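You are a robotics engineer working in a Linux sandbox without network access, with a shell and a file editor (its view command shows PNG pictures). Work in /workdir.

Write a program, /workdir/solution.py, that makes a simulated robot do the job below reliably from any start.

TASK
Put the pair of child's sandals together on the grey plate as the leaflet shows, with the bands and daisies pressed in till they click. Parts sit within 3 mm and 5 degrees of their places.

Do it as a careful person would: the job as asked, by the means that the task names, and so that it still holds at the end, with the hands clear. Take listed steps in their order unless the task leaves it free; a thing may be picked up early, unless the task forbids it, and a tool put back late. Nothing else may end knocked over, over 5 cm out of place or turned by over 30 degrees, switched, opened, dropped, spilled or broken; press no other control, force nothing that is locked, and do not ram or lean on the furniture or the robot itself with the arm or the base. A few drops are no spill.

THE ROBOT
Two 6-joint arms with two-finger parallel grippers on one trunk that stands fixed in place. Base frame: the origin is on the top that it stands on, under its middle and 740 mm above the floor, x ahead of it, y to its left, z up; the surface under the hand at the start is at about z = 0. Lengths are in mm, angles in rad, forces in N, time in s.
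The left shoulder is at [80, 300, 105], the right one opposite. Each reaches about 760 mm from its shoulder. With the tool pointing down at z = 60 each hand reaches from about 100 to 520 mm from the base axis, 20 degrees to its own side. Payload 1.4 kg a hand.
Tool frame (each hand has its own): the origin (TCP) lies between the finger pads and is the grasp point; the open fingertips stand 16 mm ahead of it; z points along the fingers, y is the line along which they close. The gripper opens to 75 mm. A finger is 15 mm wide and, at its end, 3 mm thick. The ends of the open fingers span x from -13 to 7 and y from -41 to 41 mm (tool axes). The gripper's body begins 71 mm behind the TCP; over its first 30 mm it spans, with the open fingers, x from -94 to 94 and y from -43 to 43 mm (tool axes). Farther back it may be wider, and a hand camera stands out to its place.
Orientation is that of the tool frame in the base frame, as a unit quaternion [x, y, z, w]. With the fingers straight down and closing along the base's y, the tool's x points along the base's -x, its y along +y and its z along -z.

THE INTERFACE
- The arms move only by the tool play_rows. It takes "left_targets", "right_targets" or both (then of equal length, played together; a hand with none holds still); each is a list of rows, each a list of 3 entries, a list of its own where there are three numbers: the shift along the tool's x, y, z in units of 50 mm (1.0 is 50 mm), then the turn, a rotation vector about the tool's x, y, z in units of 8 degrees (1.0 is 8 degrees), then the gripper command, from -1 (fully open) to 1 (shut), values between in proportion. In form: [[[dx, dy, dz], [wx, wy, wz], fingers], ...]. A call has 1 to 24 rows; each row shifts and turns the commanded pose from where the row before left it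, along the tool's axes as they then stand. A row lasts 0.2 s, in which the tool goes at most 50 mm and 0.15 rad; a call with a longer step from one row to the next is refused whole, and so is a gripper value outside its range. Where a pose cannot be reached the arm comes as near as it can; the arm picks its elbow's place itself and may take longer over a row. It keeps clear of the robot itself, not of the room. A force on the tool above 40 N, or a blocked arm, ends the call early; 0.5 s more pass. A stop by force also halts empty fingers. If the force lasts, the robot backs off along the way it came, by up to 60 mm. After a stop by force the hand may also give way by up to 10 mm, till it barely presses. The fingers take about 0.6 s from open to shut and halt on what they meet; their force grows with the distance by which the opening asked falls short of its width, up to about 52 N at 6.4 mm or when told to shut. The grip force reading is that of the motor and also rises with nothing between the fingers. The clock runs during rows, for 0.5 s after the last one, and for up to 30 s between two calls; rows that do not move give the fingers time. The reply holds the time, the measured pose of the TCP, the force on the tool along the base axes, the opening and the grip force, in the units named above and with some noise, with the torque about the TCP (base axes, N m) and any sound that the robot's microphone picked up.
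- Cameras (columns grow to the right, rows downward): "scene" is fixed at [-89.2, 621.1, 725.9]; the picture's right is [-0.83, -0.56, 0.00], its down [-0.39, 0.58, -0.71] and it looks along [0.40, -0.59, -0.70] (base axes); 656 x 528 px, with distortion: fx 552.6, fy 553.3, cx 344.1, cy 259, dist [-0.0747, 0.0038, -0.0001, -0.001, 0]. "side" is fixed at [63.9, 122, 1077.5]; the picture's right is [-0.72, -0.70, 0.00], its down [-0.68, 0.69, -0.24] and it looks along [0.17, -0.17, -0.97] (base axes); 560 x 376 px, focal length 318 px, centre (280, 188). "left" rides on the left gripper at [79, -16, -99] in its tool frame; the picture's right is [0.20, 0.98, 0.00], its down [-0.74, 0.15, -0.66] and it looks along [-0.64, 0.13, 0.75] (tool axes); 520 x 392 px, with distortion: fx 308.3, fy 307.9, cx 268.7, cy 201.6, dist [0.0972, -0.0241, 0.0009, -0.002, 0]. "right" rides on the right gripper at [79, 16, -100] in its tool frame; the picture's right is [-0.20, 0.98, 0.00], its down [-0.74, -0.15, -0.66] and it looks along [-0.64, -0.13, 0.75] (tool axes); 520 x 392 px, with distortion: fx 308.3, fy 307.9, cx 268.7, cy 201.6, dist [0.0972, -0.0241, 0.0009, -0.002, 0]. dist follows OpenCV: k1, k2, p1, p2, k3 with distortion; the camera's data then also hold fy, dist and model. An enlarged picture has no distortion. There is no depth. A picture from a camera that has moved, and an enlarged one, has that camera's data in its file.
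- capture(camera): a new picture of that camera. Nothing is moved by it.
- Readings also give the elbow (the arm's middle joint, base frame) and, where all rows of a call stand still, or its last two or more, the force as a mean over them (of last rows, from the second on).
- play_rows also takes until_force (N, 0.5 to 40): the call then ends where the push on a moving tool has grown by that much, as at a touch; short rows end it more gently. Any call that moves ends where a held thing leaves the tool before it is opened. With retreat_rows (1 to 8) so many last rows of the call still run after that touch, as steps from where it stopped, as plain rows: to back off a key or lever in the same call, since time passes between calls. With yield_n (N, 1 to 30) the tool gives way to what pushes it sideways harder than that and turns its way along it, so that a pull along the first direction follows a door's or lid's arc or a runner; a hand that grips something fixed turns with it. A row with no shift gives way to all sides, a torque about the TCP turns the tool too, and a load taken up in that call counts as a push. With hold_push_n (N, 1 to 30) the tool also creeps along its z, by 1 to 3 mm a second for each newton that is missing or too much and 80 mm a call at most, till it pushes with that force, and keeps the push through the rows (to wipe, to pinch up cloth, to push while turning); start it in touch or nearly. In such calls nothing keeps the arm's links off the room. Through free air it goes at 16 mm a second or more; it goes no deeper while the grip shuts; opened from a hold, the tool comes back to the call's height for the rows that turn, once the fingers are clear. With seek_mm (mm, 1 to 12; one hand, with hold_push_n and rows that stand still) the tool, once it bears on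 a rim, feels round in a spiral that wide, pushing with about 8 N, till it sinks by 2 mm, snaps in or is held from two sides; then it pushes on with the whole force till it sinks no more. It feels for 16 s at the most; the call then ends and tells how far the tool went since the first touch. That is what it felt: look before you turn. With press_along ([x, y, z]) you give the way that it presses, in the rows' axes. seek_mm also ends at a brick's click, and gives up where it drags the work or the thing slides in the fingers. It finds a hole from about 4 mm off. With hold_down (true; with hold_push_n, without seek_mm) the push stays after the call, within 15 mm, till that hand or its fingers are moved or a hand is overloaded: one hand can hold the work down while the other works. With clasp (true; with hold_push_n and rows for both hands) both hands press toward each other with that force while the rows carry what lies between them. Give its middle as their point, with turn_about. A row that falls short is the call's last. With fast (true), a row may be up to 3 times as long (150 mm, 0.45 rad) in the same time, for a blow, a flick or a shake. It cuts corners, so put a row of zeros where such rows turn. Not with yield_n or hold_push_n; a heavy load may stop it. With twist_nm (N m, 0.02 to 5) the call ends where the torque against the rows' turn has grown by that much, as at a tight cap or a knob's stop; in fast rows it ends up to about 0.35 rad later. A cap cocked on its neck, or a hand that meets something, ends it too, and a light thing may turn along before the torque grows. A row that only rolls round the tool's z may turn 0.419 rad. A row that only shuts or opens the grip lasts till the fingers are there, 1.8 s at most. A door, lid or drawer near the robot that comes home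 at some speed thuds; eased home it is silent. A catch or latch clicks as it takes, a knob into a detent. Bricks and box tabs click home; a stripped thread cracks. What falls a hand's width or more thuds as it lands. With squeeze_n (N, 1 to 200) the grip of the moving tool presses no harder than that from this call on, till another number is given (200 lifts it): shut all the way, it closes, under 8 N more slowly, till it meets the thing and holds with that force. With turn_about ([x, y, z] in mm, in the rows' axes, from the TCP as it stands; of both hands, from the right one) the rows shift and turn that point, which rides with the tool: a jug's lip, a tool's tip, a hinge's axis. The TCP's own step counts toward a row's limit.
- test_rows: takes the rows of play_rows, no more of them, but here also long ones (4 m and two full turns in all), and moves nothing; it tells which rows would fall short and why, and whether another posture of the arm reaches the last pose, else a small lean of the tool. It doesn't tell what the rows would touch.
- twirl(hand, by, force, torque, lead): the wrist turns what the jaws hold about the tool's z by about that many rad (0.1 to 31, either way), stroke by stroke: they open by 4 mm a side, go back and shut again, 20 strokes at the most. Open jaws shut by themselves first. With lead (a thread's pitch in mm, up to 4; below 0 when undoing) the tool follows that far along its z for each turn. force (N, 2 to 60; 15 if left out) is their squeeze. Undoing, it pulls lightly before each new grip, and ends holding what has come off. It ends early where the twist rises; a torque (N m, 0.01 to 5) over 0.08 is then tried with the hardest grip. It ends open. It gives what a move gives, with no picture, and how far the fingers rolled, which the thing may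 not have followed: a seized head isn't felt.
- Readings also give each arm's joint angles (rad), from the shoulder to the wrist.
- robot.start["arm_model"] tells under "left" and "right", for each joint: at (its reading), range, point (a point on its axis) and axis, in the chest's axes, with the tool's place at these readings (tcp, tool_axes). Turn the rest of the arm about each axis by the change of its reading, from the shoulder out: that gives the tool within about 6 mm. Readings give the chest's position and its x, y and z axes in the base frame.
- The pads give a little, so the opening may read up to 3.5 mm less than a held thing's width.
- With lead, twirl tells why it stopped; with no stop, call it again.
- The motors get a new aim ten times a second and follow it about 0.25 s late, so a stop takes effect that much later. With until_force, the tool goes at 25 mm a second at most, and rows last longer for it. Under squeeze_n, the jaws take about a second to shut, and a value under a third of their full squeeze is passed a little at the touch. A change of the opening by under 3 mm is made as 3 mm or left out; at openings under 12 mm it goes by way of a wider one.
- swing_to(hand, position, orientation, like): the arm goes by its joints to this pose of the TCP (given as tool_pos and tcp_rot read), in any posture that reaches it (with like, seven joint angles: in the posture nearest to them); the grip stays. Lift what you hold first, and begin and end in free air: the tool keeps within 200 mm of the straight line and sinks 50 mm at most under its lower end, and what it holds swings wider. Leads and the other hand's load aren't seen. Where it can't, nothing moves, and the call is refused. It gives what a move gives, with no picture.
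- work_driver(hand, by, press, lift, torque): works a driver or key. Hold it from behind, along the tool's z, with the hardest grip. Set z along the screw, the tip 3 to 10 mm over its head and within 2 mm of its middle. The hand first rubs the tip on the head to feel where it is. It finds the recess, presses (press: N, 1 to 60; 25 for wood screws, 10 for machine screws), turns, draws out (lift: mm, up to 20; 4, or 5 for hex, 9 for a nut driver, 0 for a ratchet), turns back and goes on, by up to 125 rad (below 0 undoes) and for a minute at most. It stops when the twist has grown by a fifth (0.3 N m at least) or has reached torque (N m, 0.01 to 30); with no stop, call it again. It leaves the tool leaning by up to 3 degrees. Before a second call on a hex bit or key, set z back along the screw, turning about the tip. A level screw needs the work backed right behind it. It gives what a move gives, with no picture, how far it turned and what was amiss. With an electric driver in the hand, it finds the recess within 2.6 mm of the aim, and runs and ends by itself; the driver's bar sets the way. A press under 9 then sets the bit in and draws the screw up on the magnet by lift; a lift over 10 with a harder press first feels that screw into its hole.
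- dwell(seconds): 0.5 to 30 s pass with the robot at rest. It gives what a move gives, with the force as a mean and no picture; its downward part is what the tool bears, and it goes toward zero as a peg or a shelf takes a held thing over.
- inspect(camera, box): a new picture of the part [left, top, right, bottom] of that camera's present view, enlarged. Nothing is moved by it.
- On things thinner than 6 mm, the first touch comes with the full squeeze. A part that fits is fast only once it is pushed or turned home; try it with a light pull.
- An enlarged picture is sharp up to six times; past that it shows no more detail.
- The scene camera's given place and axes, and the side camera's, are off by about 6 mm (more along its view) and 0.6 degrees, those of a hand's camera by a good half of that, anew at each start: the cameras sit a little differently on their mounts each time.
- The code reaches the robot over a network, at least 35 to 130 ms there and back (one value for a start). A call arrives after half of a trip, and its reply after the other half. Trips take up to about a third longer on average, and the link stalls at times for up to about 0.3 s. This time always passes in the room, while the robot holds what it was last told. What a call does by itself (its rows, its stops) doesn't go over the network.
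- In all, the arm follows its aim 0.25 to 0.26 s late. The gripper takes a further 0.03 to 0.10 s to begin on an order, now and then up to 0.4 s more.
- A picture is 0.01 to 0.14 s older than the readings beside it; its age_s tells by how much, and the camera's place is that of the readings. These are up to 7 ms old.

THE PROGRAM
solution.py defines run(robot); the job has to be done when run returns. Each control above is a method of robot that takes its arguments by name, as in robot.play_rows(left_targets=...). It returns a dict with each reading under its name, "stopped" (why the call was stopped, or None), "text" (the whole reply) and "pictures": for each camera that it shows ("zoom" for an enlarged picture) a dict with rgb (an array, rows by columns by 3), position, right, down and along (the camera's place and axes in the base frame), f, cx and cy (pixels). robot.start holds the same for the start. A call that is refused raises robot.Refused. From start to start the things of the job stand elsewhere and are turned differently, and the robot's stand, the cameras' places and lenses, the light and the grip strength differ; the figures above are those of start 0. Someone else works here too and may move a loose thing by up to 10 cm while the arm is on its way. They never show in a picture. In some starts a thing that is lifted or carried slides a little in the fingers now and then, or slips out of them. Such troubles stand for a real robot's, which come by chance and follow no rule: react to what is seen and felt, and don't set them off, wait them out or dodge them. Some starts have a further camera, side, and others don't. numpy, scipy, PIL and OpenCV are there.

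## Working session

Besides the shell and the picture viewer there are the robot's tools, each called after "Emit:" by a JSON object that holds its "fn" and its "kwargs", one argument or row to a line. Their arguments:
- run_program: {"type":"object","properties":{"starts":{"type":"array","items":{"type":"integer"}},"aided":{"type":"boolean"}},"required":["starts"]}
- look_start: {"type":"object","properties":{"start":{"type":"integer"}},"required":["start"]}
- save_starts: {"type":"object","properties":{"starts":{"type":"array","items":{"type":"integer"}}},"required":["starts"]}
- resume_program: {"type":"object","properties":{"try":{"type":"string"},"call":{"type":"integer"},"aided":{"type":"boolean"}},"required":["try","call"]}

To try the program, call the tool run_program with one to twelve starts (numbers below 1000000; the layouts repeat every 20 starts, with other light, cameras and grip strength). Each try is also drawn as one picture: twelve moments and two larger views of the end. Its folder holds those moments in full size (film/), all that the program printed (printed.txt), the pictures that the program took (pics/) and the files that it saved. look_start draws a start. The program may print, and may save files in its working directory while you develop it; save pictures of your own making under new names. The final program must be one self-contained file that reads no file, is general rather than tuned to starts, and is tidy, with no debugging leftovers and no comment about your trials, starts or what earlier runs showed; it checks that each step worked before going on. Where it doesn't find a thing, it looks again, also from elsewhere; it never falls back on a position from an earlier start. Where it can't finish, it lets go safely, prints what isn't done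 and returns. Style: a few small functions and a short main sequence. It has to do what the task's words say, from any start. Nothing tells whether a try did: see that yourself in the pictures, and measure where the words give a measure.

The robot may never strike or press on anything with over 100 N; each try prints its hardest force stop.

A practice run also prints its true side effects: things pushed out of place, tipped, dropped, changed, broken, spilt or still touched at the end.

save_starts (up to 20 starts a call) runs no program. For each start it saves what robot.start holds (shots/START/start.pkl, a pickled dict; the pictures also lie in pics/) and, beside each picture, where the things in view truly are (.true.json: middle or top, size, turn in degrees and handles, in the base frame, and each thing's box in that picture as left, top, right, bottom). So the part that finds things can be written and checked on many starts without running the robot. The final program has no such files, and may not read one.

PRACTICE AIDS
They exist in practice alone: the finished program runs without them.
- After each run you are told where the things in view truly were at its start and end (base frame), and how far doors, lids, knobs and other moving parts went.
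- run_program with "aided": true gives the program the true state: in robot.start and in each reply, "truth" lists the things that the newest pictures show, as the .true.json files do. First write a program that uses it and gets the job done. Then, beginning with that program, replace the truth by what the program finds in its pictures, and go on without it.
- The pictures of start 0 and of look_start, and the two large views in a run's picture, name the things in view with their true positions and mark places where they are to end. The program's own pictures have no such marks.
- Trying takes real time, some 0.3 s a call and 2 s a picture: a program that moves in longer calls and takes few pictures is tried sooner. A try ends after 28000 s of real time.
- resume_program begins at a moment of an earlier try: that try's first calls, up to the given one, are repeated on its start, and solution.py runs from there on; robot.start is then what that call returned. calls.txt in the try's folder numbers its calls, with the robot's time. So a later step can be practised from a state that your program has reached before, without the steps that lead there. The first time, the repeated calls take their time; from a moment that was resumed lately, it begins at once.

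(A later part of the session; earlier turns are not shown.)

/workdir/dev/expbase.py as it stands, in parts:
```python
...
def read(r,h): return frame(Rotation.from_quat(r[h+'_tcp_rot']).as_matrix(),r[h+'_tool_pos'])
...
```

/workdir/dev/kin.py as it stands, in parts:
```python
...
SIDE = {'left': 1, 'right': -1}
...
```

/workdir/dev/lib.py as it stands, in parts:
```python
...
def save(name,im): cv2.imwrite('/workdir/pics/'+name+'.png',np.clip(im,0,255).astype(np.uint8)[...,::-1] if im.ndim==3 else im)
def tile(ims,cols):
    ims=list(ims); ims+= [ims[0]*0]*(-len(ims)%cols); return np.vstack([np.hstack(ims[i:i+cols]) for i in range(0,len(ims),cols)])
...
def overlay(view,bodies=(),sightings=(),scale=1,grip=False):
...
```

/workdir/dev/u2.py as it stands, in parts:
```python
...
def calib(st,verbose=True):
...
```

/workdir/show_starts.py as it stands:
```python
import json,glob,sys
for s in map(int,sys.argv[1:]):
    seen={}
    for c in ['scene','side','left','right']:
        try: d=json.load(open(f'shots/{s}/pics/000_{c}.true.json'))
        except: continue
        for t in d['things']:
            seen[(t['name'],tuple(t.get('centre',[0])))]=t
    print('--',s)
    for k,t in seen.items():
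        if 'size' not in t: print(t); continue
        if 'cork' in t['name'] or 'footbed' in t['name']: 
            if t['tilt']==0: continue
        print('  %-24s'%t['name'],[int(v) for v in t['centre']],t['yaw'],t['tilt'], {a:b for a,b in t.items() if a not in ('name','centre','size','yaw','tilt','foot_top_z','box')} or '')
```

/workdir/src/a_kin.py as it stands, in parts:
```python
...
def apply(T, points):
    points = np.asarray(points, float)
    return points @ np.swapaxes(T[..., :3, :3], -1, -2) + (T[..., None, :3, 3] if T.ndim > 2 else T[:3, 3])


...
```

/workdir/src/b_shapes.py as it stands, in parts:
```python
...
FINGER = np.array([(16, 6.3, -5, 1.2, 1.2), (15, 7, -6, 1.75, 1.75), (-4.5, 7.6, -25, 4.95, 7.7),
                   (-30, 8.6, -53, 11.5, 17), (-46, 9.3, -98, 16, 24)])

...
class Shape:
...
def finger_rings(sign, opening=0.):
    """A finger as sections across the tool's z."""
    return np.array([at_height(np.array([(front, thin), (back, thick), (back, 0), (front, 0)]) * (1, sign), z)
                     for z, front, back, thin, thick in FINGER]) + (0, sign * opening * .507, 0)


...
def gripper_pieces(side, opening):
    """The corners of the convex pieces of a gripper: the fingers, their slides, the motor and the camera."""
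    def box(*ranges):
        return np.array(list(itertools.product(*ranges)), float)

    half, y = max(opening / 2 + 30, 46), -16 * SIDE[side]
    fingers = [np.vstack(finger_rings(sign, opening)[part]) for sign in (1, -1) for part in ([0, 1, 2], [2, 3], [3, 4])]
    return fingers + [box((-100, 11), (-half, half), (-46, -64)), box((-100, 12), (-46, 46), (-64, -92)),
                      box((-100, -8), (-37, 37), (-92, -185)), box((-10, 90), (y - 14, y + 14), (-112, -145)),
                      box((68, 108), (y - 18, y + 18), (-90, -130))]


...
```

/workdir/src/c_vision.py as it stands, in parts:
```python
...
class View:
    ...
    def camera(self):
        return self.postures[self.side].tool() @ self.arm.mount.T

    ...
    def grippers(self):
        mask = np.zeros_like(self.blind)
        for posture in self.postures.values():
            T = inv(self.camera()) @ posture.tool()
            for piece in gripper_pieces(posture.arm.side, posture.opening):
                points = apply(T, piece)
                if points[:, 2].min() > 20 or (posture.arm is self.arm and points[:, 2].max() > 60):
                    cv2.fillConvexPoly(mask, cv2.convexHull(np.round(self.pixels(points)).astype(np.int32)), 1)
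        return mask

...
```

```bash
cd /workdir; cat src/d_find.py; cat dev/lib.py; cat dev/u2.py; cat dev/u12.py; cat dev/expbase.py; cat solution.py
```

```text
# ---------------------------------------------------------------- finding things

class Ground:
    """A picture laid onto a level plane over the work area."""
    CORNER, EXTENT = np.array([40., -660.]), np.array([660, 1360])

    def __init__(self, view, z, step):
        self.step = step
        x, y = [np.arange(0, extent, step) + start for start, extent in zip(self.CORNER, self.EXTENT)]
        points = np.stack(np.broadcast_arrays(x[None], y[:, None], z), -1)
        local = apply(inv(view.camera()), points)
        self.uv = view.pixels(local)
        steep = view.camera()[2, 3] - z > .4 * length(local)
        self.seen = (sample(view.clear(margin=4), self.uv) > 0) & steep & (local[..., 2] > 20)

    def lay(self, image):
        return sample(image, self.uv)

    def cells(self, points):
        return (points - self.CORNER) / self.step

    def places(self, cells):
        return cells * self.step + self.CORNER


def hole_patterns(view, z=25.):
    """Where dark dots form the pattern of a sole's holes: side, level pose and the dots' pixels."""
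    ground = Ground(view, z, 1.)
    dark = ground.lay(view.map('dark'))
    blob = cv2.GaussianBlur(dark, (0, 0), 1.8) - cv2.GaussianBlur(dark, (0, 0), 4.5)
    peaks = (blob == cv2.dilate(blob, np.ones((7, 7)))) & (blob > .22) & (cv2.erode(ground.seen.view(np.uint8), np.ones((9, 9))) > 0)
    cells = np.argwhere(peaks)[:, ::-1].astype(float)
    ring = sample(cv2.GaussianBlur(dark, (0, 0), .8), cells[:, None] + circle(5.5, 12)) if len(cells) else np.zeros((0, 12))
    cells = cells[cv2.GaussianBlur(dark, (0, 0), 1.)[peaks] - np.sort(ring, 1)[:, -3] > .35]
    dots = ground.places(cells) @ (1, 1j)
    while len(dots) >= 5:
        tree, best = cKDTree(np.c_[dots.real, dots.imag]), (0,)
        for side, (i, j) in itertools.product(SIDE, itertools.combinations(range(8), 2)):
            pattern = HOLES @ (1, 1j * SIDE[side])
            factor = (dots[:, None] - dots) / (pattern[i] - pattern[j])
            a, b = np.nonzero(abs(abs(factor) - 1) < .12)
            if len(a) and abs(pattern[i] - pattern[j]) > 55:
                places = dots[a, None] + factor[a, b, None] * (pattern - pattern[i])
                distance, nearest = tree.query(np.stack([places.real, places.imag], -1))
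                scores = np.maximum(1 - (distance / 4) ** 2, 0).sum(1)
                k = scores.argmax()
                if scores[k] > best[0]:
                    best = (scores[k], side, distance[k] < 4, nearest[k], factor[a[k], b[k]], places[k, 0], pattern[0])
        if best[0] < 4.3:
            return
        _, side, hit, nearest, factor, first, first_in_pattern = best
        origin, matched = first - factor * first_in_pattern, dots[nearest[hit]]
        yield (side, shift(origin.real, origin.imag, z) @ turn('z', np.angle(factor)), hit,
               view.project(np.c_[matched.real, matched.imag, np.full(hit.sum(), z)]))
        dots = np.delete(dots, nearest[hit])


def holed_soles(view, shapes):
    """Sightings of the cork platforms and footbeds in a picture, each with a body of its own."""
    for side, T, hit, uv in hole_patterns(view):
        inner = view.project(apply(T, at_height(HOLES[hit] * (1, SIDE[side]) * (1, .6) + (9, 0), 0)))
        red, green, blue = np.median(sample(view.rgb, inner), 0) + 10
        kind = 'cork' if red > 1.5 * blue else 'footbed'
        body = Body(kind, side, shapes[kind, side], T @ shift(z=-THICKNESS[kind]), spread((50, 50, 15), (6, 6, 40)))
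        points = np.repeat(body.shape.holes[hit, :3], 2, 0)
        dots = (points, np.repeat(uv, 2, 0), np.tile(np.eye(2), (len(uv), 1)), np.full(len(points), 8.))
        solve([Sighting(view, body, [dots], 0)], [body.pose], 4, 4)
        sightings = track([view], [body], [body.pose], (4, 2.5))
        share, count = support(sightings, body)
        if share > .55 and count >= 64:
            yield sightings[0]


def match_outline(views, colour, rim, z, yaws, step=2.5):
    """Level poses at which the pictures' edges run along a flat figure's rim, the best first."""
    total, seen = 0, 0
    for view in views:
        ground = Ground(view, z, step)
        level = cv2.GaussianBlur(ground.lay(cv2.GaussianBlur(view.map(colour), (0, 0), 1.)), (0, 0), .8)
        inner = cv2.erode(ground.seen.view(np.uint8), np.ones((5, 5)))
        slope = np.dstack(np.gradient(level)[::-1])
        total, seen = total - slope / (length(slope)[..., None] + .05) * inner[..., None], seen + inner
    field = (total / np.maximum(seen, 1)[..., None]).astype(np.float32)
    half = int(length(rim[:, 0, :2]).max() / step) + 2
    found = []
    for yaw in yaws:
        R = turn('z', yaw)[:2, :2]
        kernel = np.zeros((2 * half + 1, 2 * half + 1, 2), np.float32)
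        column, row = np.round(rim[:, 0, :2] @ R.T / step).astype(int).T + half
        np.add.at(kernel, (row, column), rim[:, 2, :2] @ R.T / len(rim))
        score = sum(cv2.filter2D(field[..., k], -1, kernel[..., k], borderType=cv2.BORDER_CONSTANT) for k in (0, 1))
        peaks = (score == cv2.dilate(score, np.ones((21, 21)))) & (score > .6 * score.max())
        found += [(score[row, column], shift(*ground.places(np.array([column, row])), z) @ turn('z', yaw))
                  for row, column in np.argwhere(peaks)]
    return sorted(found, key=lambda item: -item[0])



def meeting_point(eyes, rays, near):
    across = np.eye(3) - rays[:, :, None] * rays[:, None]
    return np.linalg.solve(across.sum(0) + .01 * np.eye(3), np.einsum('nij,nj->i', across, eyes) + .01 * near)


def some(points, n):
    return points[np.linspace(0, len(points) - 1, n).astype(int)]


class Patch:
    """The pixels of one colour around a place, in one picture."""

    def __init__(self, view, colour, place, radius, clear):
        self.view, self.clear, self.camera = view, clear, view.camera()
        centre = apply(inv(self.camera), place)
        self.scale = centre[2] / view.focal[0]
        mask = ((view.map(colour) > .4) & (clear > 0)).view(np.uint8)
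        count, labels, stats, middles = cv2.connectedComponentsWithStats(grow(mask, 1.5 / self.scale))
        near = np.flatnonzero(length(middles - view.pixels(centre)) * self.scale < radius)
        near = near[(near > 0) & (stats[near, 4] >= .1 * stats[near[near > 0], 4].max(initial=0))]
        self.uv = np.argwhere(np.isin(labels, near) & (mask > 0))[:, ::-1].astype(float)

    def pull(self, points, centres, n):
        """For many poses: how badly the points and the pixels match, and the equations that improve it."""
        local = apply(inv(self.camera), points)
        uv, seen = self.view.pixels(local), some(self.uv, n)
        visible = sample(self.clear, uv) > 0
        squares = (uv ** 2).sum(-1)[..., None] - 2 * uv @ seen.T + (seen ** 2).sum(-1)
        partner = squares.argmin(1)[..., None]
        misses = np.concatenate([uv - seen[squares.argmin(2)], np.take_along_axis(uv, partner, 1) - seen], 1) * self.scale
        local = np.concatenate([local, np.take_along_axis(local, partner, 1)], 1)
        shares = np.c_[visible / points.shape[1], np.full(partner.shape[:2], 1 / n)]
        near = 1 / (1 + (misses ** 2).sum(-1) / 16)
        slope = np.concatenate([np.broadcast_to(np.eye(2), local.shape[:2] + (2, 2)), -(local[..., :2] / local[..., 2:])[..., None]], -1)
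        slope = slope @ self.camera[:3, :3].T
        J = np.concatenate([slope, np.cross((apply(self.camera, local) - centres[:, None])[:, :, None], slope)], -1)
        J, weights = J.reshape(len(J), -1, 6), np.repeat(shares * near, 2, 1)[..., None]
        weighted = np.swapaxes(J * weights, 1, 2)
        return (shares * (1 - near)).sum(1), weighted @ J, weighted @ misses.reshape(len(J), -1, 1)


def likely_poses(patches, cloud, near, keep=4):
    """Tries a body every way round against its colour's patches, and returns the poses that match best."""
    rays = np.array([patch.view.rays(patch.uv.mean(0)) for patch in patches])
    centre = meeting_point(np.array([patch.camera[:3, 3] for patch in patches]), rays, near)
    mean = cloud.mean(0)
    rotations = Rotation.random(700, random_state=0)
    centres = np.tile(centre, (len(rotations), 1))
    for left, n in zip((250, 120, 60, 40, 30, 30, 30, 30, 30, 30), (30, 40, 60, 80, 120, 120, 160, 160, 200, 200)):
        points = apply(frame(rotations.as_matrix(), centres), some(cloud, n) - mean)
        cost, H, g = [sum(parts) for parts in zip(*[patch.pull(points, centres, n) for patch in patches])]
        best = np.argsort(cost)[:left]
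        change = -1.8 * np.linalg.solve(H + np.diag([.02] * 3 + [2.] * 3), g)[best, :, 0]
        rotations, centres = Rotation.from_rotvec(change[:, 3:]) * rotations[best], centres[best] + change[:, :3]
    poses = []
    for T in frame(rotations.as_matrix(), centres) @ shift(*-mean):
        if all(cKDTree(apply(other, cloud)).query(apply(T, some(cloud, 60)))[0].max() > 2.5 for other in poses):
            poses.append(T)
    return poses[:keep]
import glob,pickle,sys,time
for _f in sorted(glob.glob('/workdir/src/[a-y]_*.py')): exec(compile(open(_f).read(),_f,'exec'))
np.set_printoptions(precision=2, suppress=True, linewidth=170)
def save(name,im): cv2.imwrite('/workdir/pics/'+name+'.png',np.clip(im,0,255).astype(np.uint8)[...,::-1] if im.ndim==3 else im)
def tile(ims,cols):
    ims=list(ims); ims+= [ims[0]*0]*(-len(ims)%cols); return np.vstack([np.hstack(ims[i:i+cols]) for i in range(0,len(ims),cols)])
def jq(r,h): return np.array(r[h+'_joint angles'])[[0,1,3,4,5,6]]
def load_old(run,start=None):
    L=pickle.load(open(f'/workdir/runs/{run}/log.pkl','rb'))
    st=L[-1]['start'] if L[-1]['tag']=='start' else pickle.load(open(f'/workdir/shots/{start}/start.pkl','rb'))
    arms={h:Arm(h,inv(links(h,np.array(st['arm_model'][h]['at'])[[0,1,3,4,5,6]])[-1])@camera_pose(st['pictures'][h])) for h in SIDE}
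    views=[];last=None
    for l in L:
        if l['tag']=='start': continue
        c=l['cam']
        if last is None or last['r']['clock']!=l['r']['clock'] or last['cam']!=c:
            P={h:Posture(arms[h],inverse(h,camera_pose(l['pic'])@inv(arms[h].given_mount)) if h==c else jq(l['r'],h),l['r'][h+'_grip_width']) for h in SIDE}
        v=View(l['pic'],c,P);v.tag=l['tag'];v.truth=l.get('truth');views.append(v);last=l
    return arms,views,st
def overlay(view,bodies=(),sightings=(),scale=1,grip=False):
    im=cv2.resize(np.clip(view.rgb,0,255).astype(np.uint8),None,fx=scale,fy=scale,interpolation=cv2.INTER_CUBIC)
    def dot(p,c,r=0): cv2.circle(im,tuple(int(round(v)) for v in (p+.5)*scale-.5),r,c,-1)
    masks=[(view.draw(b.shape,view.relative(b)),(255,0,0)) for b in bodies if view.sees(b)]+([(view.grippers(),(0,255,255))] if grip else [])
    for m,c in masks:
        for k in cv2.findContours(m,cv2.RETR_LIST,cv2.CHAIN_APPROX_NONE)[0]:
            for p in k[:,0]: dot(p,c)
    for s in sightings:
        if s.view is view:
            for p,m in zip(s.uv,s.misses()): dot(p,(0,0,255) if abs(m)<1 else (255,0,255),1)
    return im
def rectify(view,F,xr,yr,res):
    x,y=np.meshgrid(np.arange(*xr,res),np.arange(yr[1],yr[0],-res))
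    uv=view.project(apply(F,np.stack([x,y,0*x],-1))).astype(np.float32)
    return cv2.remap(view.rgb,uv[...,0],uv[...,1],cv2.INTER_CUBIC),sample(view.clear(margin=4),uv)
def grid(im,xr,yr,res,step=10):
    im=np.clip(im,0,255).astype(np.uint8)
    for x in range(int(np.ceil(xr[0]/step))*step,int(xr[1]),step):
        u=int(round((x-xr[0])/res)); im[:,u]=im[:,u]*.6+np.array([255,60,60])*.4; cv2.putText(im,str(x),(u+1,10),0,.35,(255,255,0),1)
    for y in range(int(np.ceil((yr[0]+.01)/step))*step,int(yr[1]),step):
        v=int(round((yr[1]-y)/res)); im[v]=im[v]*.6+np.array([255,60,60])*.4; cv2.putText(im,str(y),(1,v-1),0,.35,(255,255,0),1)
    return im
def load_survey(st,run='008'):
    arms,views,start=load_old(f'{run}_start{st}')
    for h in SIDE:
        c=np.array([np.median(v.rgb[250:330,240:300].reshape(-1,3),0) for v in views if v.side==h and v.tag=='survey']);lc=np.log(c[:,[0,2]]/c[:,1:2])
        for v in views:
            if v.side==h: v.rgb*=np.float32(np.exp(-np.r_[np.median(lc,0)[0],0,np.median(lc,0)[1]]))
    truth={}
    for v in views:
        for t in (v.truth['things'] if isinstance(v.truth,dict) else v.truth or []):
            if 'size' in t: truth[t['name'],tuple(t['centre'])]=t
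    return arms,views,start,list(truth.values())
from lib import *
shapes=make_shapes()
def calib(st,verbose=True):
    arms,allviews,start,truth=load_survey(st)
    views=[v for v in allviews if v.tag=='survey']
    t=time.time()
    sightings=[s for v in views for s in holed_soles(v,shapes)]
    soles={}
    for s in sightings:
        key=s.body.kind,s.body.side
        if key not in soles:
            T=s.body.pose.T
            soles[key]=Body(*key,shapes[key],shift(T[0,3],T[1,3],RAIL_TOP)@turn('z',np.arctan2(T[1,0],T[0,0])),LEVEL)
        s.body=soles[key]
    unk=[u for a in arms.values() for u in a.unknowns()]+[b.pose for b in soles.values()]
    for tol in (60,20,6,2): solve(sightings,unk+plays(views),tol,2)
    t1=time.time()
    pl={}
    for h in SIDE:
        f=match_outline([v for v in views if v.side==h],'dark',shapes['plate'].rims[0][1],PLATE_TOP,np.arange(-12,12.1,2)*DEGREE)
        pl[h]=f[0]
        if verbose: print(h,round(f[0][0],2),six(f[0][1])[[0,1,5]]*(1,1,57.3))
    plate=Body('plate',None,shapes['plate'],max(pl.values(),key=lambda f:f[0])[1],LEVEL)
    bodies=list(soles.values())+[plate]
    t2=time.time()
    sightings=track(views,bodies,unk+[plate.pose]+plays(views),(14,10,8,6,4,2.5,2.5))
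    if verbose:
        print(st,'time',round(t1-t,1),round(t2-t1,1),round(time.time()-t2,1))
        for b in bodies:
            tr=[x for x in truth if b.kind in x['name'] and (b.side or '') in x['name']][0]
            print('  ',b.kind,b.side,b.pose.T[:2,3]-tr['centre'][:2],round((six(b.pose.T)[5]*57.3-tr['yaw']+45)%90-45,1),np.round(support(sightings,b),2))
        for a in arms.values(): print('  ',a.offsets.value*100,a.sag.value*100,a.mount.error()*[1,1,1,57,57,57])
        m=np.concatenate([s.misses() for s in sightings]);print('   med miss',np.median(abs(m)))
    return arms,allviews,bodies,sightings,truth
if __name__=='__main__':
    for st in (0,3,8,11,13,15,18,19): calib(st)
from u2 import *
keep={}
ims=[]
for st in (0,3,8,11,13,15,18,19):
    arms,views,bodies,S,truth=calib(st,False);views=[v for v in views if v.tag=='survey']
    for v in views: v.maps={}
    pickle.dump((arms,views,bodies,truth),open(f'/tmp/cal{st}.pkl','wb'))
    f=match_outline(views,'pale',np.array([(p,(0,1,0),(-1,0,0),(0,0,1),(0,0,0)) for p in along(np.array([0,-210.,0]),np.array([0,210.,0]),5)]),0,np.arange(-9,10,1.5)*DEGREE)
    f=[x for x in f if x[1][0,3]>430]
    b=Body('leaflet',None,shapes['leaflet'],f[0][1],spread((50,50,3),(.1,8,20)));S=track(views,[b],[b.pose],(20,12,8,6,4))
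    print(st,round(f[0][0],2),six(f[0][1])[[0,1,5]],six(b.pose.T)*[1,1,1,57,57,57],np.round(support(S,b,2),2),[x for x in bodies if x.kind=='plate'][0].pose.T[:2,3])
    if st in (0,19): ims+=[overlay(views[i],[b],S,grip=True) for i in (3,4,5,16)]
save('m',tile(ims,4))

import pickle, time
np.set_printoptions(precision=2, suppress=True, linewidth=160)
DOWN=np.diag([-1.,1,-1,1])
def pose(x,y,z,yaw=0,pitch=0,roll=0):
    "yaw about z, then lean (pitch>0: fingers point forward along yaw), roll about tool z"
    return shift(x,y,z)@turn('z',np.radians(yaw))@turn('y',-np.radians(pitch))@DOWN@turn('z',np.radians(roll))
def read(r,h): return frame(Rotation.from_quat(r[h+'_tcp_rot']).as_matrix(),r[h+'_tool_pos'])
def joints(r,h): return np.array(r[h+'_joint angles'])[[0,1,3,4,5,6]]
class Ex:
    def __init__(s,robot):
        s.robot=robot; s.r=robot.start; s.cmd={h:read(s.r,h) for h in SIDE}; s.g={h:-1 for h in SIDE}; s.log=[]
    def rows(s,h,path,g):
        out=[];T=s.cmd[h]
        for P in path:
            D=inv(T)@P; out.append([list(D[:3,3]/50),list(np.degrees(rotvec(D))/8),g]); T=P
        return out
    def play(s,h,path,g=None,**k):
        if g is not None: s.g[h]=g
        for i in range(0,len(path),24):
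            s.r=s.robot.play_rows(**{h+'_targets':s.rows(h,path[i:i+24],s.g[h])},**k); s.cmd[h]=path[i:i+24][-1]
        return s.r
    def jmove(s,h,T,g=None,still=1):
        q0,q1=inverse(h,s.cmd[h]),inverse(h,T)
        if slack(q1)<0: print('unreachable',h,T[:3,3],q1); return False
        n=1
        while True:
            path=[forward(h,q0+(q1-q0)*i/n) for i in range(n+1)]
            if all(np.linalg.norm((inv(a)@b)[:3,3])<45 and np.linalg.norm(rotvec(inv(a)@b))<.14 for a,b in zip(path,path[1:])): break
            n+=1
        s.play(h,path[1:]+[T]*still,g); return True
    def line(s,h,T,step=20,g=None,still=0,**k):
        A=s.cmd[h];rv=rotvec(inv(A)@T);d=T[:3,3]-A[:3,3]
        n=int(max(1,np.ceil(np.linalg.norm(d)/step),np.ceil(np.linalg.norm(rv)/.1)))
        return s.play(h,[frame(A[:3,:3]@Rotation.from_rotvec(rv*i/n).as_matrix(),A[:3,3]+d*i/n) for i in range(1,n+1)]+[T]*still,g,**k)
    def err(s,h):
        M=read(s.r,h);C=s.cmd[h]; return np.r_[M[:3,3]-C[:3,3],np.degrees(rotvec(M@inv(C)))]
    def shot(s,c,box=None,tag=''):
        z=s.robot.inspect(camera=c,box=[int(v) for v in box]) if box is not None else s.robot.capture(camera=c)
        p=list(z['pictures'].values())[0]
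        s.log.append(dict(cam=c,box=box,pic=p,tag=tag,r={k:v for k,v in s.r.items() if k!='pictures'},cmd=dict(s.cmd),truth=z.get('truth')))
        return p
    def save(s): pickle.dump(s.log,open('log.pkl','wb'))
def cam_T(p):
    R=np.c_[p['right'],p['down'],p['along']]; u,_,v=np.linalg.svd(R); return frame(u@v,p['position'])
def mount(start,h): return inv(read(start,h))@cam_T(start['pictures'][h])
def lowest(T):
    pts=[[0,41,16],[0,-41,16]]+[[x,y,z] for x in(-94,110) for y in(-60,60) for z in (-71,-130)]
    return apply(T,pts)[:,2].min()
def look(M,P,dist,az,el,spin,px=(0,-.33)):
    "tool pose whose camera sees P along normalized pixel px, from azimuth az/elevation el (deg)"
    C=turn('z',np.radians(az))@turn('y',np.radians(el))@frame(np.array([[0,0,1],[1,0,0],[0,1,0.]]))@turn('z',np.radians(spin))
    C[:3,3]=np.array(P)-dist*C[:3,2]
    C=C@turn('y',-np.arctan(px[0]))@turn('x',np.arctan(px[1]))
    return C@inv(M)
def proj(p,P):
    X=apply(inv(cam_T(p)),P); return X[...,:2]/X[...,2:]*p['f']+[p['cx'],p['cy']]
import numpy as np
from scipy.spatial.transform import Rotation

SIDE = {'left': 1, 'right': -1}
LIMITS = np.array([[-2.583, 3.019], [-1.535, 2.059], [0.035, 3.054],
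                   [-1.535, 1.535], [0.035, 3.106], [-2.059, 2.059]])
UPPER, FORE, WRIST, HAND = 264.05, (245.0, 60.0), 74.0, (166.3, 44.0)
FLANGE = np.array([[0, 0, 1, HAND[0]], [0, 1, 0, 0], [-1, 0, 0, -HAND[1]], [0, 0, 0, 1.]])


def frame(rotation=np.eye(3), position=(0, 0, 0)):
    T = np.eye(4)
    T[:3, :3], T[:3, 3] = rotation, position
    return T


def shift(x=0., y=0., z=0.):
    return frame(position=(x, y, z))


def turn(axis, angle):
    i, j = {'x': (1, 2), 'y': (2, 0), 'z': (0, 1)}[axis]
    T = np.eye(4)
    T[i, i] = T[j, j] = np.cos(angle)
    T[j, i] = np.sin(angle)
    T[i, j] = -T[j, i]
    return T


def inv(T):
    return frame(T[:3, :3].T, -T[:3, :3].T @ T[:3, 3])


def rotvec(T):
    return Rotation.from_matrix(T[:3, :3]).as_rotvec()


def nudge(v):
    return frame(Rotation.from_rotvec(v[3:6]).as_matrix(), v[:3])


def apply(T, points):
    return np.asarray(points) @ T[:3, :3].T + T[:3, 3]


def links(hand, q):
    s = SIDE[hand]
    steps = [shift(60, 300 * s, 105) @ turn('z', -s * q[0]), shift(20) @ turn('y', q[1]),
             shift(z=UPPER) @ turn('y', q[2] - np.pi / 2), shift(FORE[0], 0, FORE[1]) @ turn('y', q[3]),
             shift(WRIST) @ turn('z', s * (q[4] - np.pi / 2)), turn('x', -s * q[5]), FLANGE]
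    frames = [steps[0]]
    for step in steps[1:]:
        frames.append(frames[-1] @ step)
    return frames


def forward(hand, q):
    return links(hand, q)[-1]


def inverse(hand, T):
    s = SIDE[hand]
    F = T @ inv(FLANGE)
    x, y, z = F[:3, 3] - (60, 300 * s, 105)
    azimuth = np.arctan2(y, x)
    R = turn('z', -azimuth)[:3, :3] @ F[:3, :3]
    pitch, yaw = np.arctan2(-R[2, 0], R[0, 0]), np.arcsin(np.clip(R[1, 0], -1, 1))
    roll = np.arctan2(-R[1, 2], R[1, 1])
    r, h = np.hypot(x, y) - 20 - WRIST * np.cos(pitch), z + WRIST * np.sin(pitch)
    fore = np.hypot(*FORE)
    c = (r * r + h * h - UPPER ** 2 - fore ** 2) / (2 * UPPER * fore)
    if abs(c) > 1:
        return None
    bend = np.arccos(c)
    q2 = np.arctan2(r, h) - np.arctan2(fore * np.sin(bend), UPPER + fore * c)
    q3 = bend + np.arctan2(FORE[1], FORE[0])
    return np.array([-s * azimuth, q2, q3, pitch - q2 - q3 + np.pi / 2, s * yaw + np.pi / 2, -s * roll])


def slack(q):
    if q is None:
        return -1.
    return min((q - LIMITS[:, 0]).min(), (LIMITS[:, 1] - q).min(), q[2] - 0.4)

import pickle, time
np.set_printoptions(precision=2, suppress=True, linewidth=160)
DOWN=np.diag([-1.,1,-1,1])
def pose(x,y,z,yaw=0,pitch=0,roll=0):
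    "yaw about z, then lean (pitch>0: fingers point forward along yaw), roll about tool z"
    return shift(x,y,z)@turn('z',np.radians(yaw))@turn('y',-np.radians(pitch))@DOWN@turn('z',np.radians(roll))
def read(r,h): return frame(Rotation.from_quat(r[h+'_tcp_rot']).as_matrix(),r[h+'_tool_pos'])
def joints(r,h): return np.array(r[h+'_joint angles'])[[0,1,3,4,5,6]]
class Ex:
    def __init__(s,robot):
        s.robot=robot; s.r=robot.start; s.cmd={h:read(s.r,h) for h in SIDE}; s.g={h:-1 for h in SIDE}; s.log=[]
    def rows(s,h,path,g):
        out=[];T=s.cmd[h]
        for P in path:
            D=inv(T)@P; out.append([list(D[:3,3]/50),list(np.degrees(rotvec(D))/8),g]); T=P
        return out
    def play(s,h,path,g=None,**k):
        if g is not None: s.g[h]=g
        for i in range(0,len(path),24):
            s.r=s.robot.play_rows(**{h+'_targets':s.rows(h,path[i:i+24],s.g[h])},**k); s.cmd[h]=path[i:i+24][-1]
        return s.r
    def jmove(s,h,T,g=None,still=1):
        q0,q1=inverse(h,s.cmd[h]),inverse(h,T)
        if slack(q1)<0: print('unreachable',h,T[:3,3],q1); return False
        n=1
        while True:
            path=[forward(h,q0+(q1-q0)*i/n) for i in range(n+1)]
            if all(np.linalg.norm((inv(a)@b)[:3,3])<45 and np.linalg.norm(rotvec(inv(a)@b))<.14 for a,b in zip(path,path[1:])): break
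            n+=1
        s.play(h,path[1:]+[T]*still,g); return True
    def line(s,h,T,step=20,g=None,still=0,**k):
        A=s.cmd[h];rv=rotvec(inv(A)@T);d=T[:3,3]-A[:3,3]
        n=int(max(1,np.ceil(np.linalg.norm(d)/step),np.ceil(np.linalg.norm(rv)/.1)))
        return s.play(h,[frame(A[:3,:3]@Rotation.from_rotvec(rv*i/n).as_matrix(),A[:3,3]+d*i/n) for i in range(1,n+1)]+[T]*still,g,**k)
    def err(s,h):
        M=read(s.r,h);C=s.cmd[h]; return np.r_[M[:3,3]-C[:3,3],np.degrees(rotvec(M@inv(C)))]
    def shot(s,c,box=None,tag=''):
        z=s.robot.inspect(camera=c,box=[int(v) for v in box]) if box is not None else s.robot.capture(camera=c)
        p=list(z['pictures'].values())[0]
        s.log.append(dict(cam=c,box=box,pic=p,tag=tag,r={k:v for k,v in s.r.items() if k!='pictures'},cmd=dict(s.cmd),truth=z.get('truth')))
        return p
    def save(s): pickle.dump(s.log,open('log.pkl','wb'))
def cam_T(p):
    R=np.c_[p['right'],p['down'],p['along']]; u,_,v=np.linalg.svd(R); return frame(u@v,p['position'])
def mount(start,h): return inv(read(start,h))@cam_T(start['pictures'][h])
def lowest(T):
    pts=[[0,41,16],[0,-41,16]]+[[x,y,z] for x in(-94,110) for y in(-60,60) for z in (-71,-130)]
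    return apply(T,pts)[:,2].min()
def look(M,P,dist,az,el,spin,px=(0,-.33)):
    "tool pose whose camera sees P along normalized pixel px, from azimuth az/elevation el (deg)"
    C=turn('z',np.radians(az))@turn('y',np.radians(el))@frame(np.array([[0,0,1],[1,0,0],[0,1,0.]]))@turn('z',np.radians(spin))
    C[:3,3]=np.array(P)-dist*C[:3,2]
    C=C@turn('y',-np.arctan(px[0]))@turn('x',np.arctan(px[1]))
    return C@inv(M)
def proj(p,P):
    X=apply(inv(cam_T(p)),P); return X[...,:2]/X[...,2:]*p['f']+[p['cx'],p['cy']]
SURVEY=[[-0.8,-0.42,2.04,1.34,1.01,1.71],[-0.63,0.34,1.2,1.4,1.02,1.88],[-0.14,-0.57,2.05,1.37,0.88,1.8],[0.27,-0.14,1.67,1.24,0.94,1.86],
[0.11,0.1,1.19,1.41,1.03,0.69],[0.6,0.6,0.95,1.45,1.5,1.8],[0.75,0.1,1.6,1.4,1.57,0.4],[1.25,0.1,1.48,1.38,2.27,-1.63],[0.97,-0.18,1.85,1.37,2.47,-1.76],[-0.07,0.15,1.29,1.16,2.19,-1.44],[0.2,-0.26,1.98,1.37,2.25,-1.65],[0,-0.2,1.9,1.3,1.57,0]]
def run(robot):
    e=Ex(robot)
    for h in SIDE: e.jmove(h,forward(h,np.array(SURVEY[-1])),g=1,still=0)
    for h in SIDE:
        for q in SURVEY:
            e.jmove(h,forward(h,np.array(q)),still=1); e.shot(h,tag='survey')
            if e.r['stopped'] or abs(e.err(h)).max()>6: print(q,e.r['stopped'],e.err(h))
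    e.shot('left',[180,90,360,226],tag='tip');e.shot('right',[180,90,360,226],tag='tip')
    for h in SIDE:
        e.play(h,[e.cmd[h]]*4,g=-1);e.shot(h,[130,60,390,256],tag='open')
    e.log.append(dict(tag='start',start={k:v for k,v in robot.start.items()}))
    e.save()
```

View /workdir/start0/pics/000_scene.png

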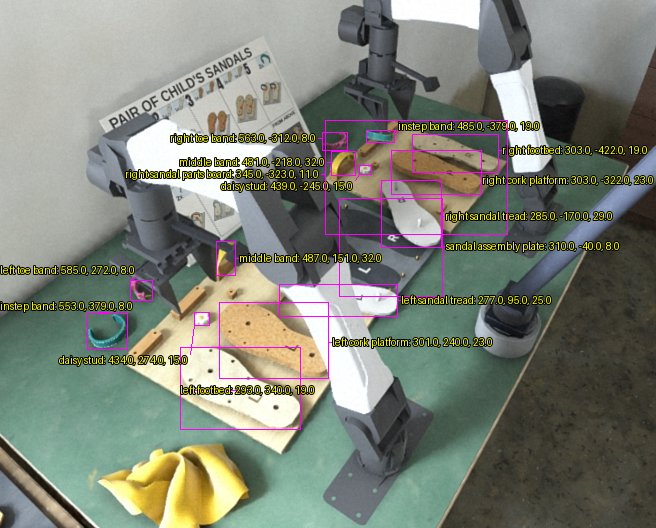

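```bash
cd /workdir; python show_starts.py 0 | head -40; ls pics | tr '\n' ' '; ls runs; ls /tmp/cal*; cat mont.py
```

```text
-- 0
  sandal assembly plate    [310, -40, 8] -90.0 0 
  left sandal tread        [277, 95, 25] 23.0 3 
  right sandal tread       [285, -170, 29] 142.0 0 
  instep band              [553, 379, 8] -93.0 90 
  middle band              [487, 151, 32] 5.0 0 
  left toe band            [585, 272, 8] 119.0 91 
  daisy stud               [434, 274, 15] -36.0 0 
  instep band              [485, -379, 19] -74.0 66 
  middle band              [481, -218, 32] 0.0 0 
  right toe band           [563, -312, 8] 92.0 91 
  daisy stud               [439, -245, 15] -131.0 0 
  right sandal parts board [345, -323, 11] -90.0 0 
m.png m2.png m3.png m4.png scenes0.png scenes1.png 002_start1
003_start6
004_start6
005_start6
006_start6
007_start6
008_start0
008_start11
008_start13
008_start15
008_start18
008_start19
008_start3
008_start8
/tmp/cal0.pkl
/tmp/cal11.pkl
/tmp/cal13.pkl
/tmp/cal15.pkl
/tmp/cal18.pkl
/tmp/cal19.pkl
/tmp/cal3.pkl
/tmp/cal8.pkl
import sys
from PIL import Image, ImageDraw
# usage: mont.py out cols scale rot files...
out,cols,scale,rot=sys.argv[1],int(sys.argv[2]),float(sys.argv[3]),int(sys.argv[4])
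fs=sys.argv[5:]
ims=[Image.open(f).convert('RGB') for f in fs]
ims=[m.resize((int(m.width*scale),int(m.height*scale)),Image.LANCZOS).rotate(rot) for m in ims]
w=max(m.width for m in ims);h=max(m.height for m in ims)
W=Image.new('RGB',(w*min(cols,len(ims)),h*((len(ims)+cols-1)//cols)))
for i,(m,f) in enumerate(zip(ims,fs)):
    ImageDraw.Draw(m).text((2,2),f.split('/')[-1][:-4],fill=(255,0,255))
    W.paste(m,(w*(i%cols),h*(i//cols)))
W.save(out)
```

```bash
cd /workdir; python - <<'E'
import re
p='src/b_shapes.py';s=open(p).read()
s=s.replace("(-30, 8.6, -53, 11.5, 17), (-46, 9.3, -98, 16, 24)])","(-30, 8.6, -53, 11.5, 17), (-46, 9.3, -98, 16, 24), (-66, 10, -99, 20, 25)])")
s=s.replace('''    half, y = max(opening / 2 + 30, 46), -16 * SIDE[side]
    fingers = [np.vstack(finger_rings(sign, opening)[part]) for sign in (1, -1) for part in ([0, 1, 2], [2, 3], [3, 4])]
    return fingers + [box((-100, 11), (-half, half), (-46, -64)), box((-100, 12), (-46, 46), (-64, -92)),
                      box((-100, -8), (-37, 37), (-92, -185)), box((-10, 90), (y - 14, y + 14), (-112, -145)),
                      box((68, 108), (y - 18, y + 18), (-90, -130))]''','''    y = -16 * SIDE[side]
    fingers = [np.vstack(finger_rings(sign, opening)[part]) for sign in (1, -1) for part in ([0, 1, 2], [2, 3], [3, 4, 5])]
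    return fingers + [box((-100, 11), (-43, 43), (-63, -92)), box((-100, -8), (-37, 37), (-92, -185)),
                      box((-10, 90), (y - 14, y + 14), (-112, -145)), box((68, 108), (y - 18, y + 18), (-90, -130))]''')
s=s.replace("the fingers, their slides, the motor and the camera.","the fingers, their guide, the motor and the camera.")
open(p,'w').write(s)
p='src/c_vision.py';s=open(p).read()
s=s.replace('''            for piece in gripper_pieces(posture.arm.side, posture.opening):
                points = apply(T, piece)
                if points[:, 2].min() > 20 or (posture.arm is self.arm and points[:, 2].max() > 60):
''','''            for piece in gripper_pieces(posture.arm.side, posture.opening)[:7 if posture.arm is self.arm else None]:
                points = apply(T, piece)
                if points[:, 2].min() > 20:
''')
open(p,'w').write(s)
E
cd dev; cat > v1.py <<'E'
from u2 import *
arms,views,bodies,S,truth=calib(0,False)
ims=[overlay(v,bodies,grip=True) for v in (views[2],views[8],views[-1],views[-2],views[20],views[19])]
save('m',tile(ims,3))
E
python v1.py
```

```text
(no output)
```

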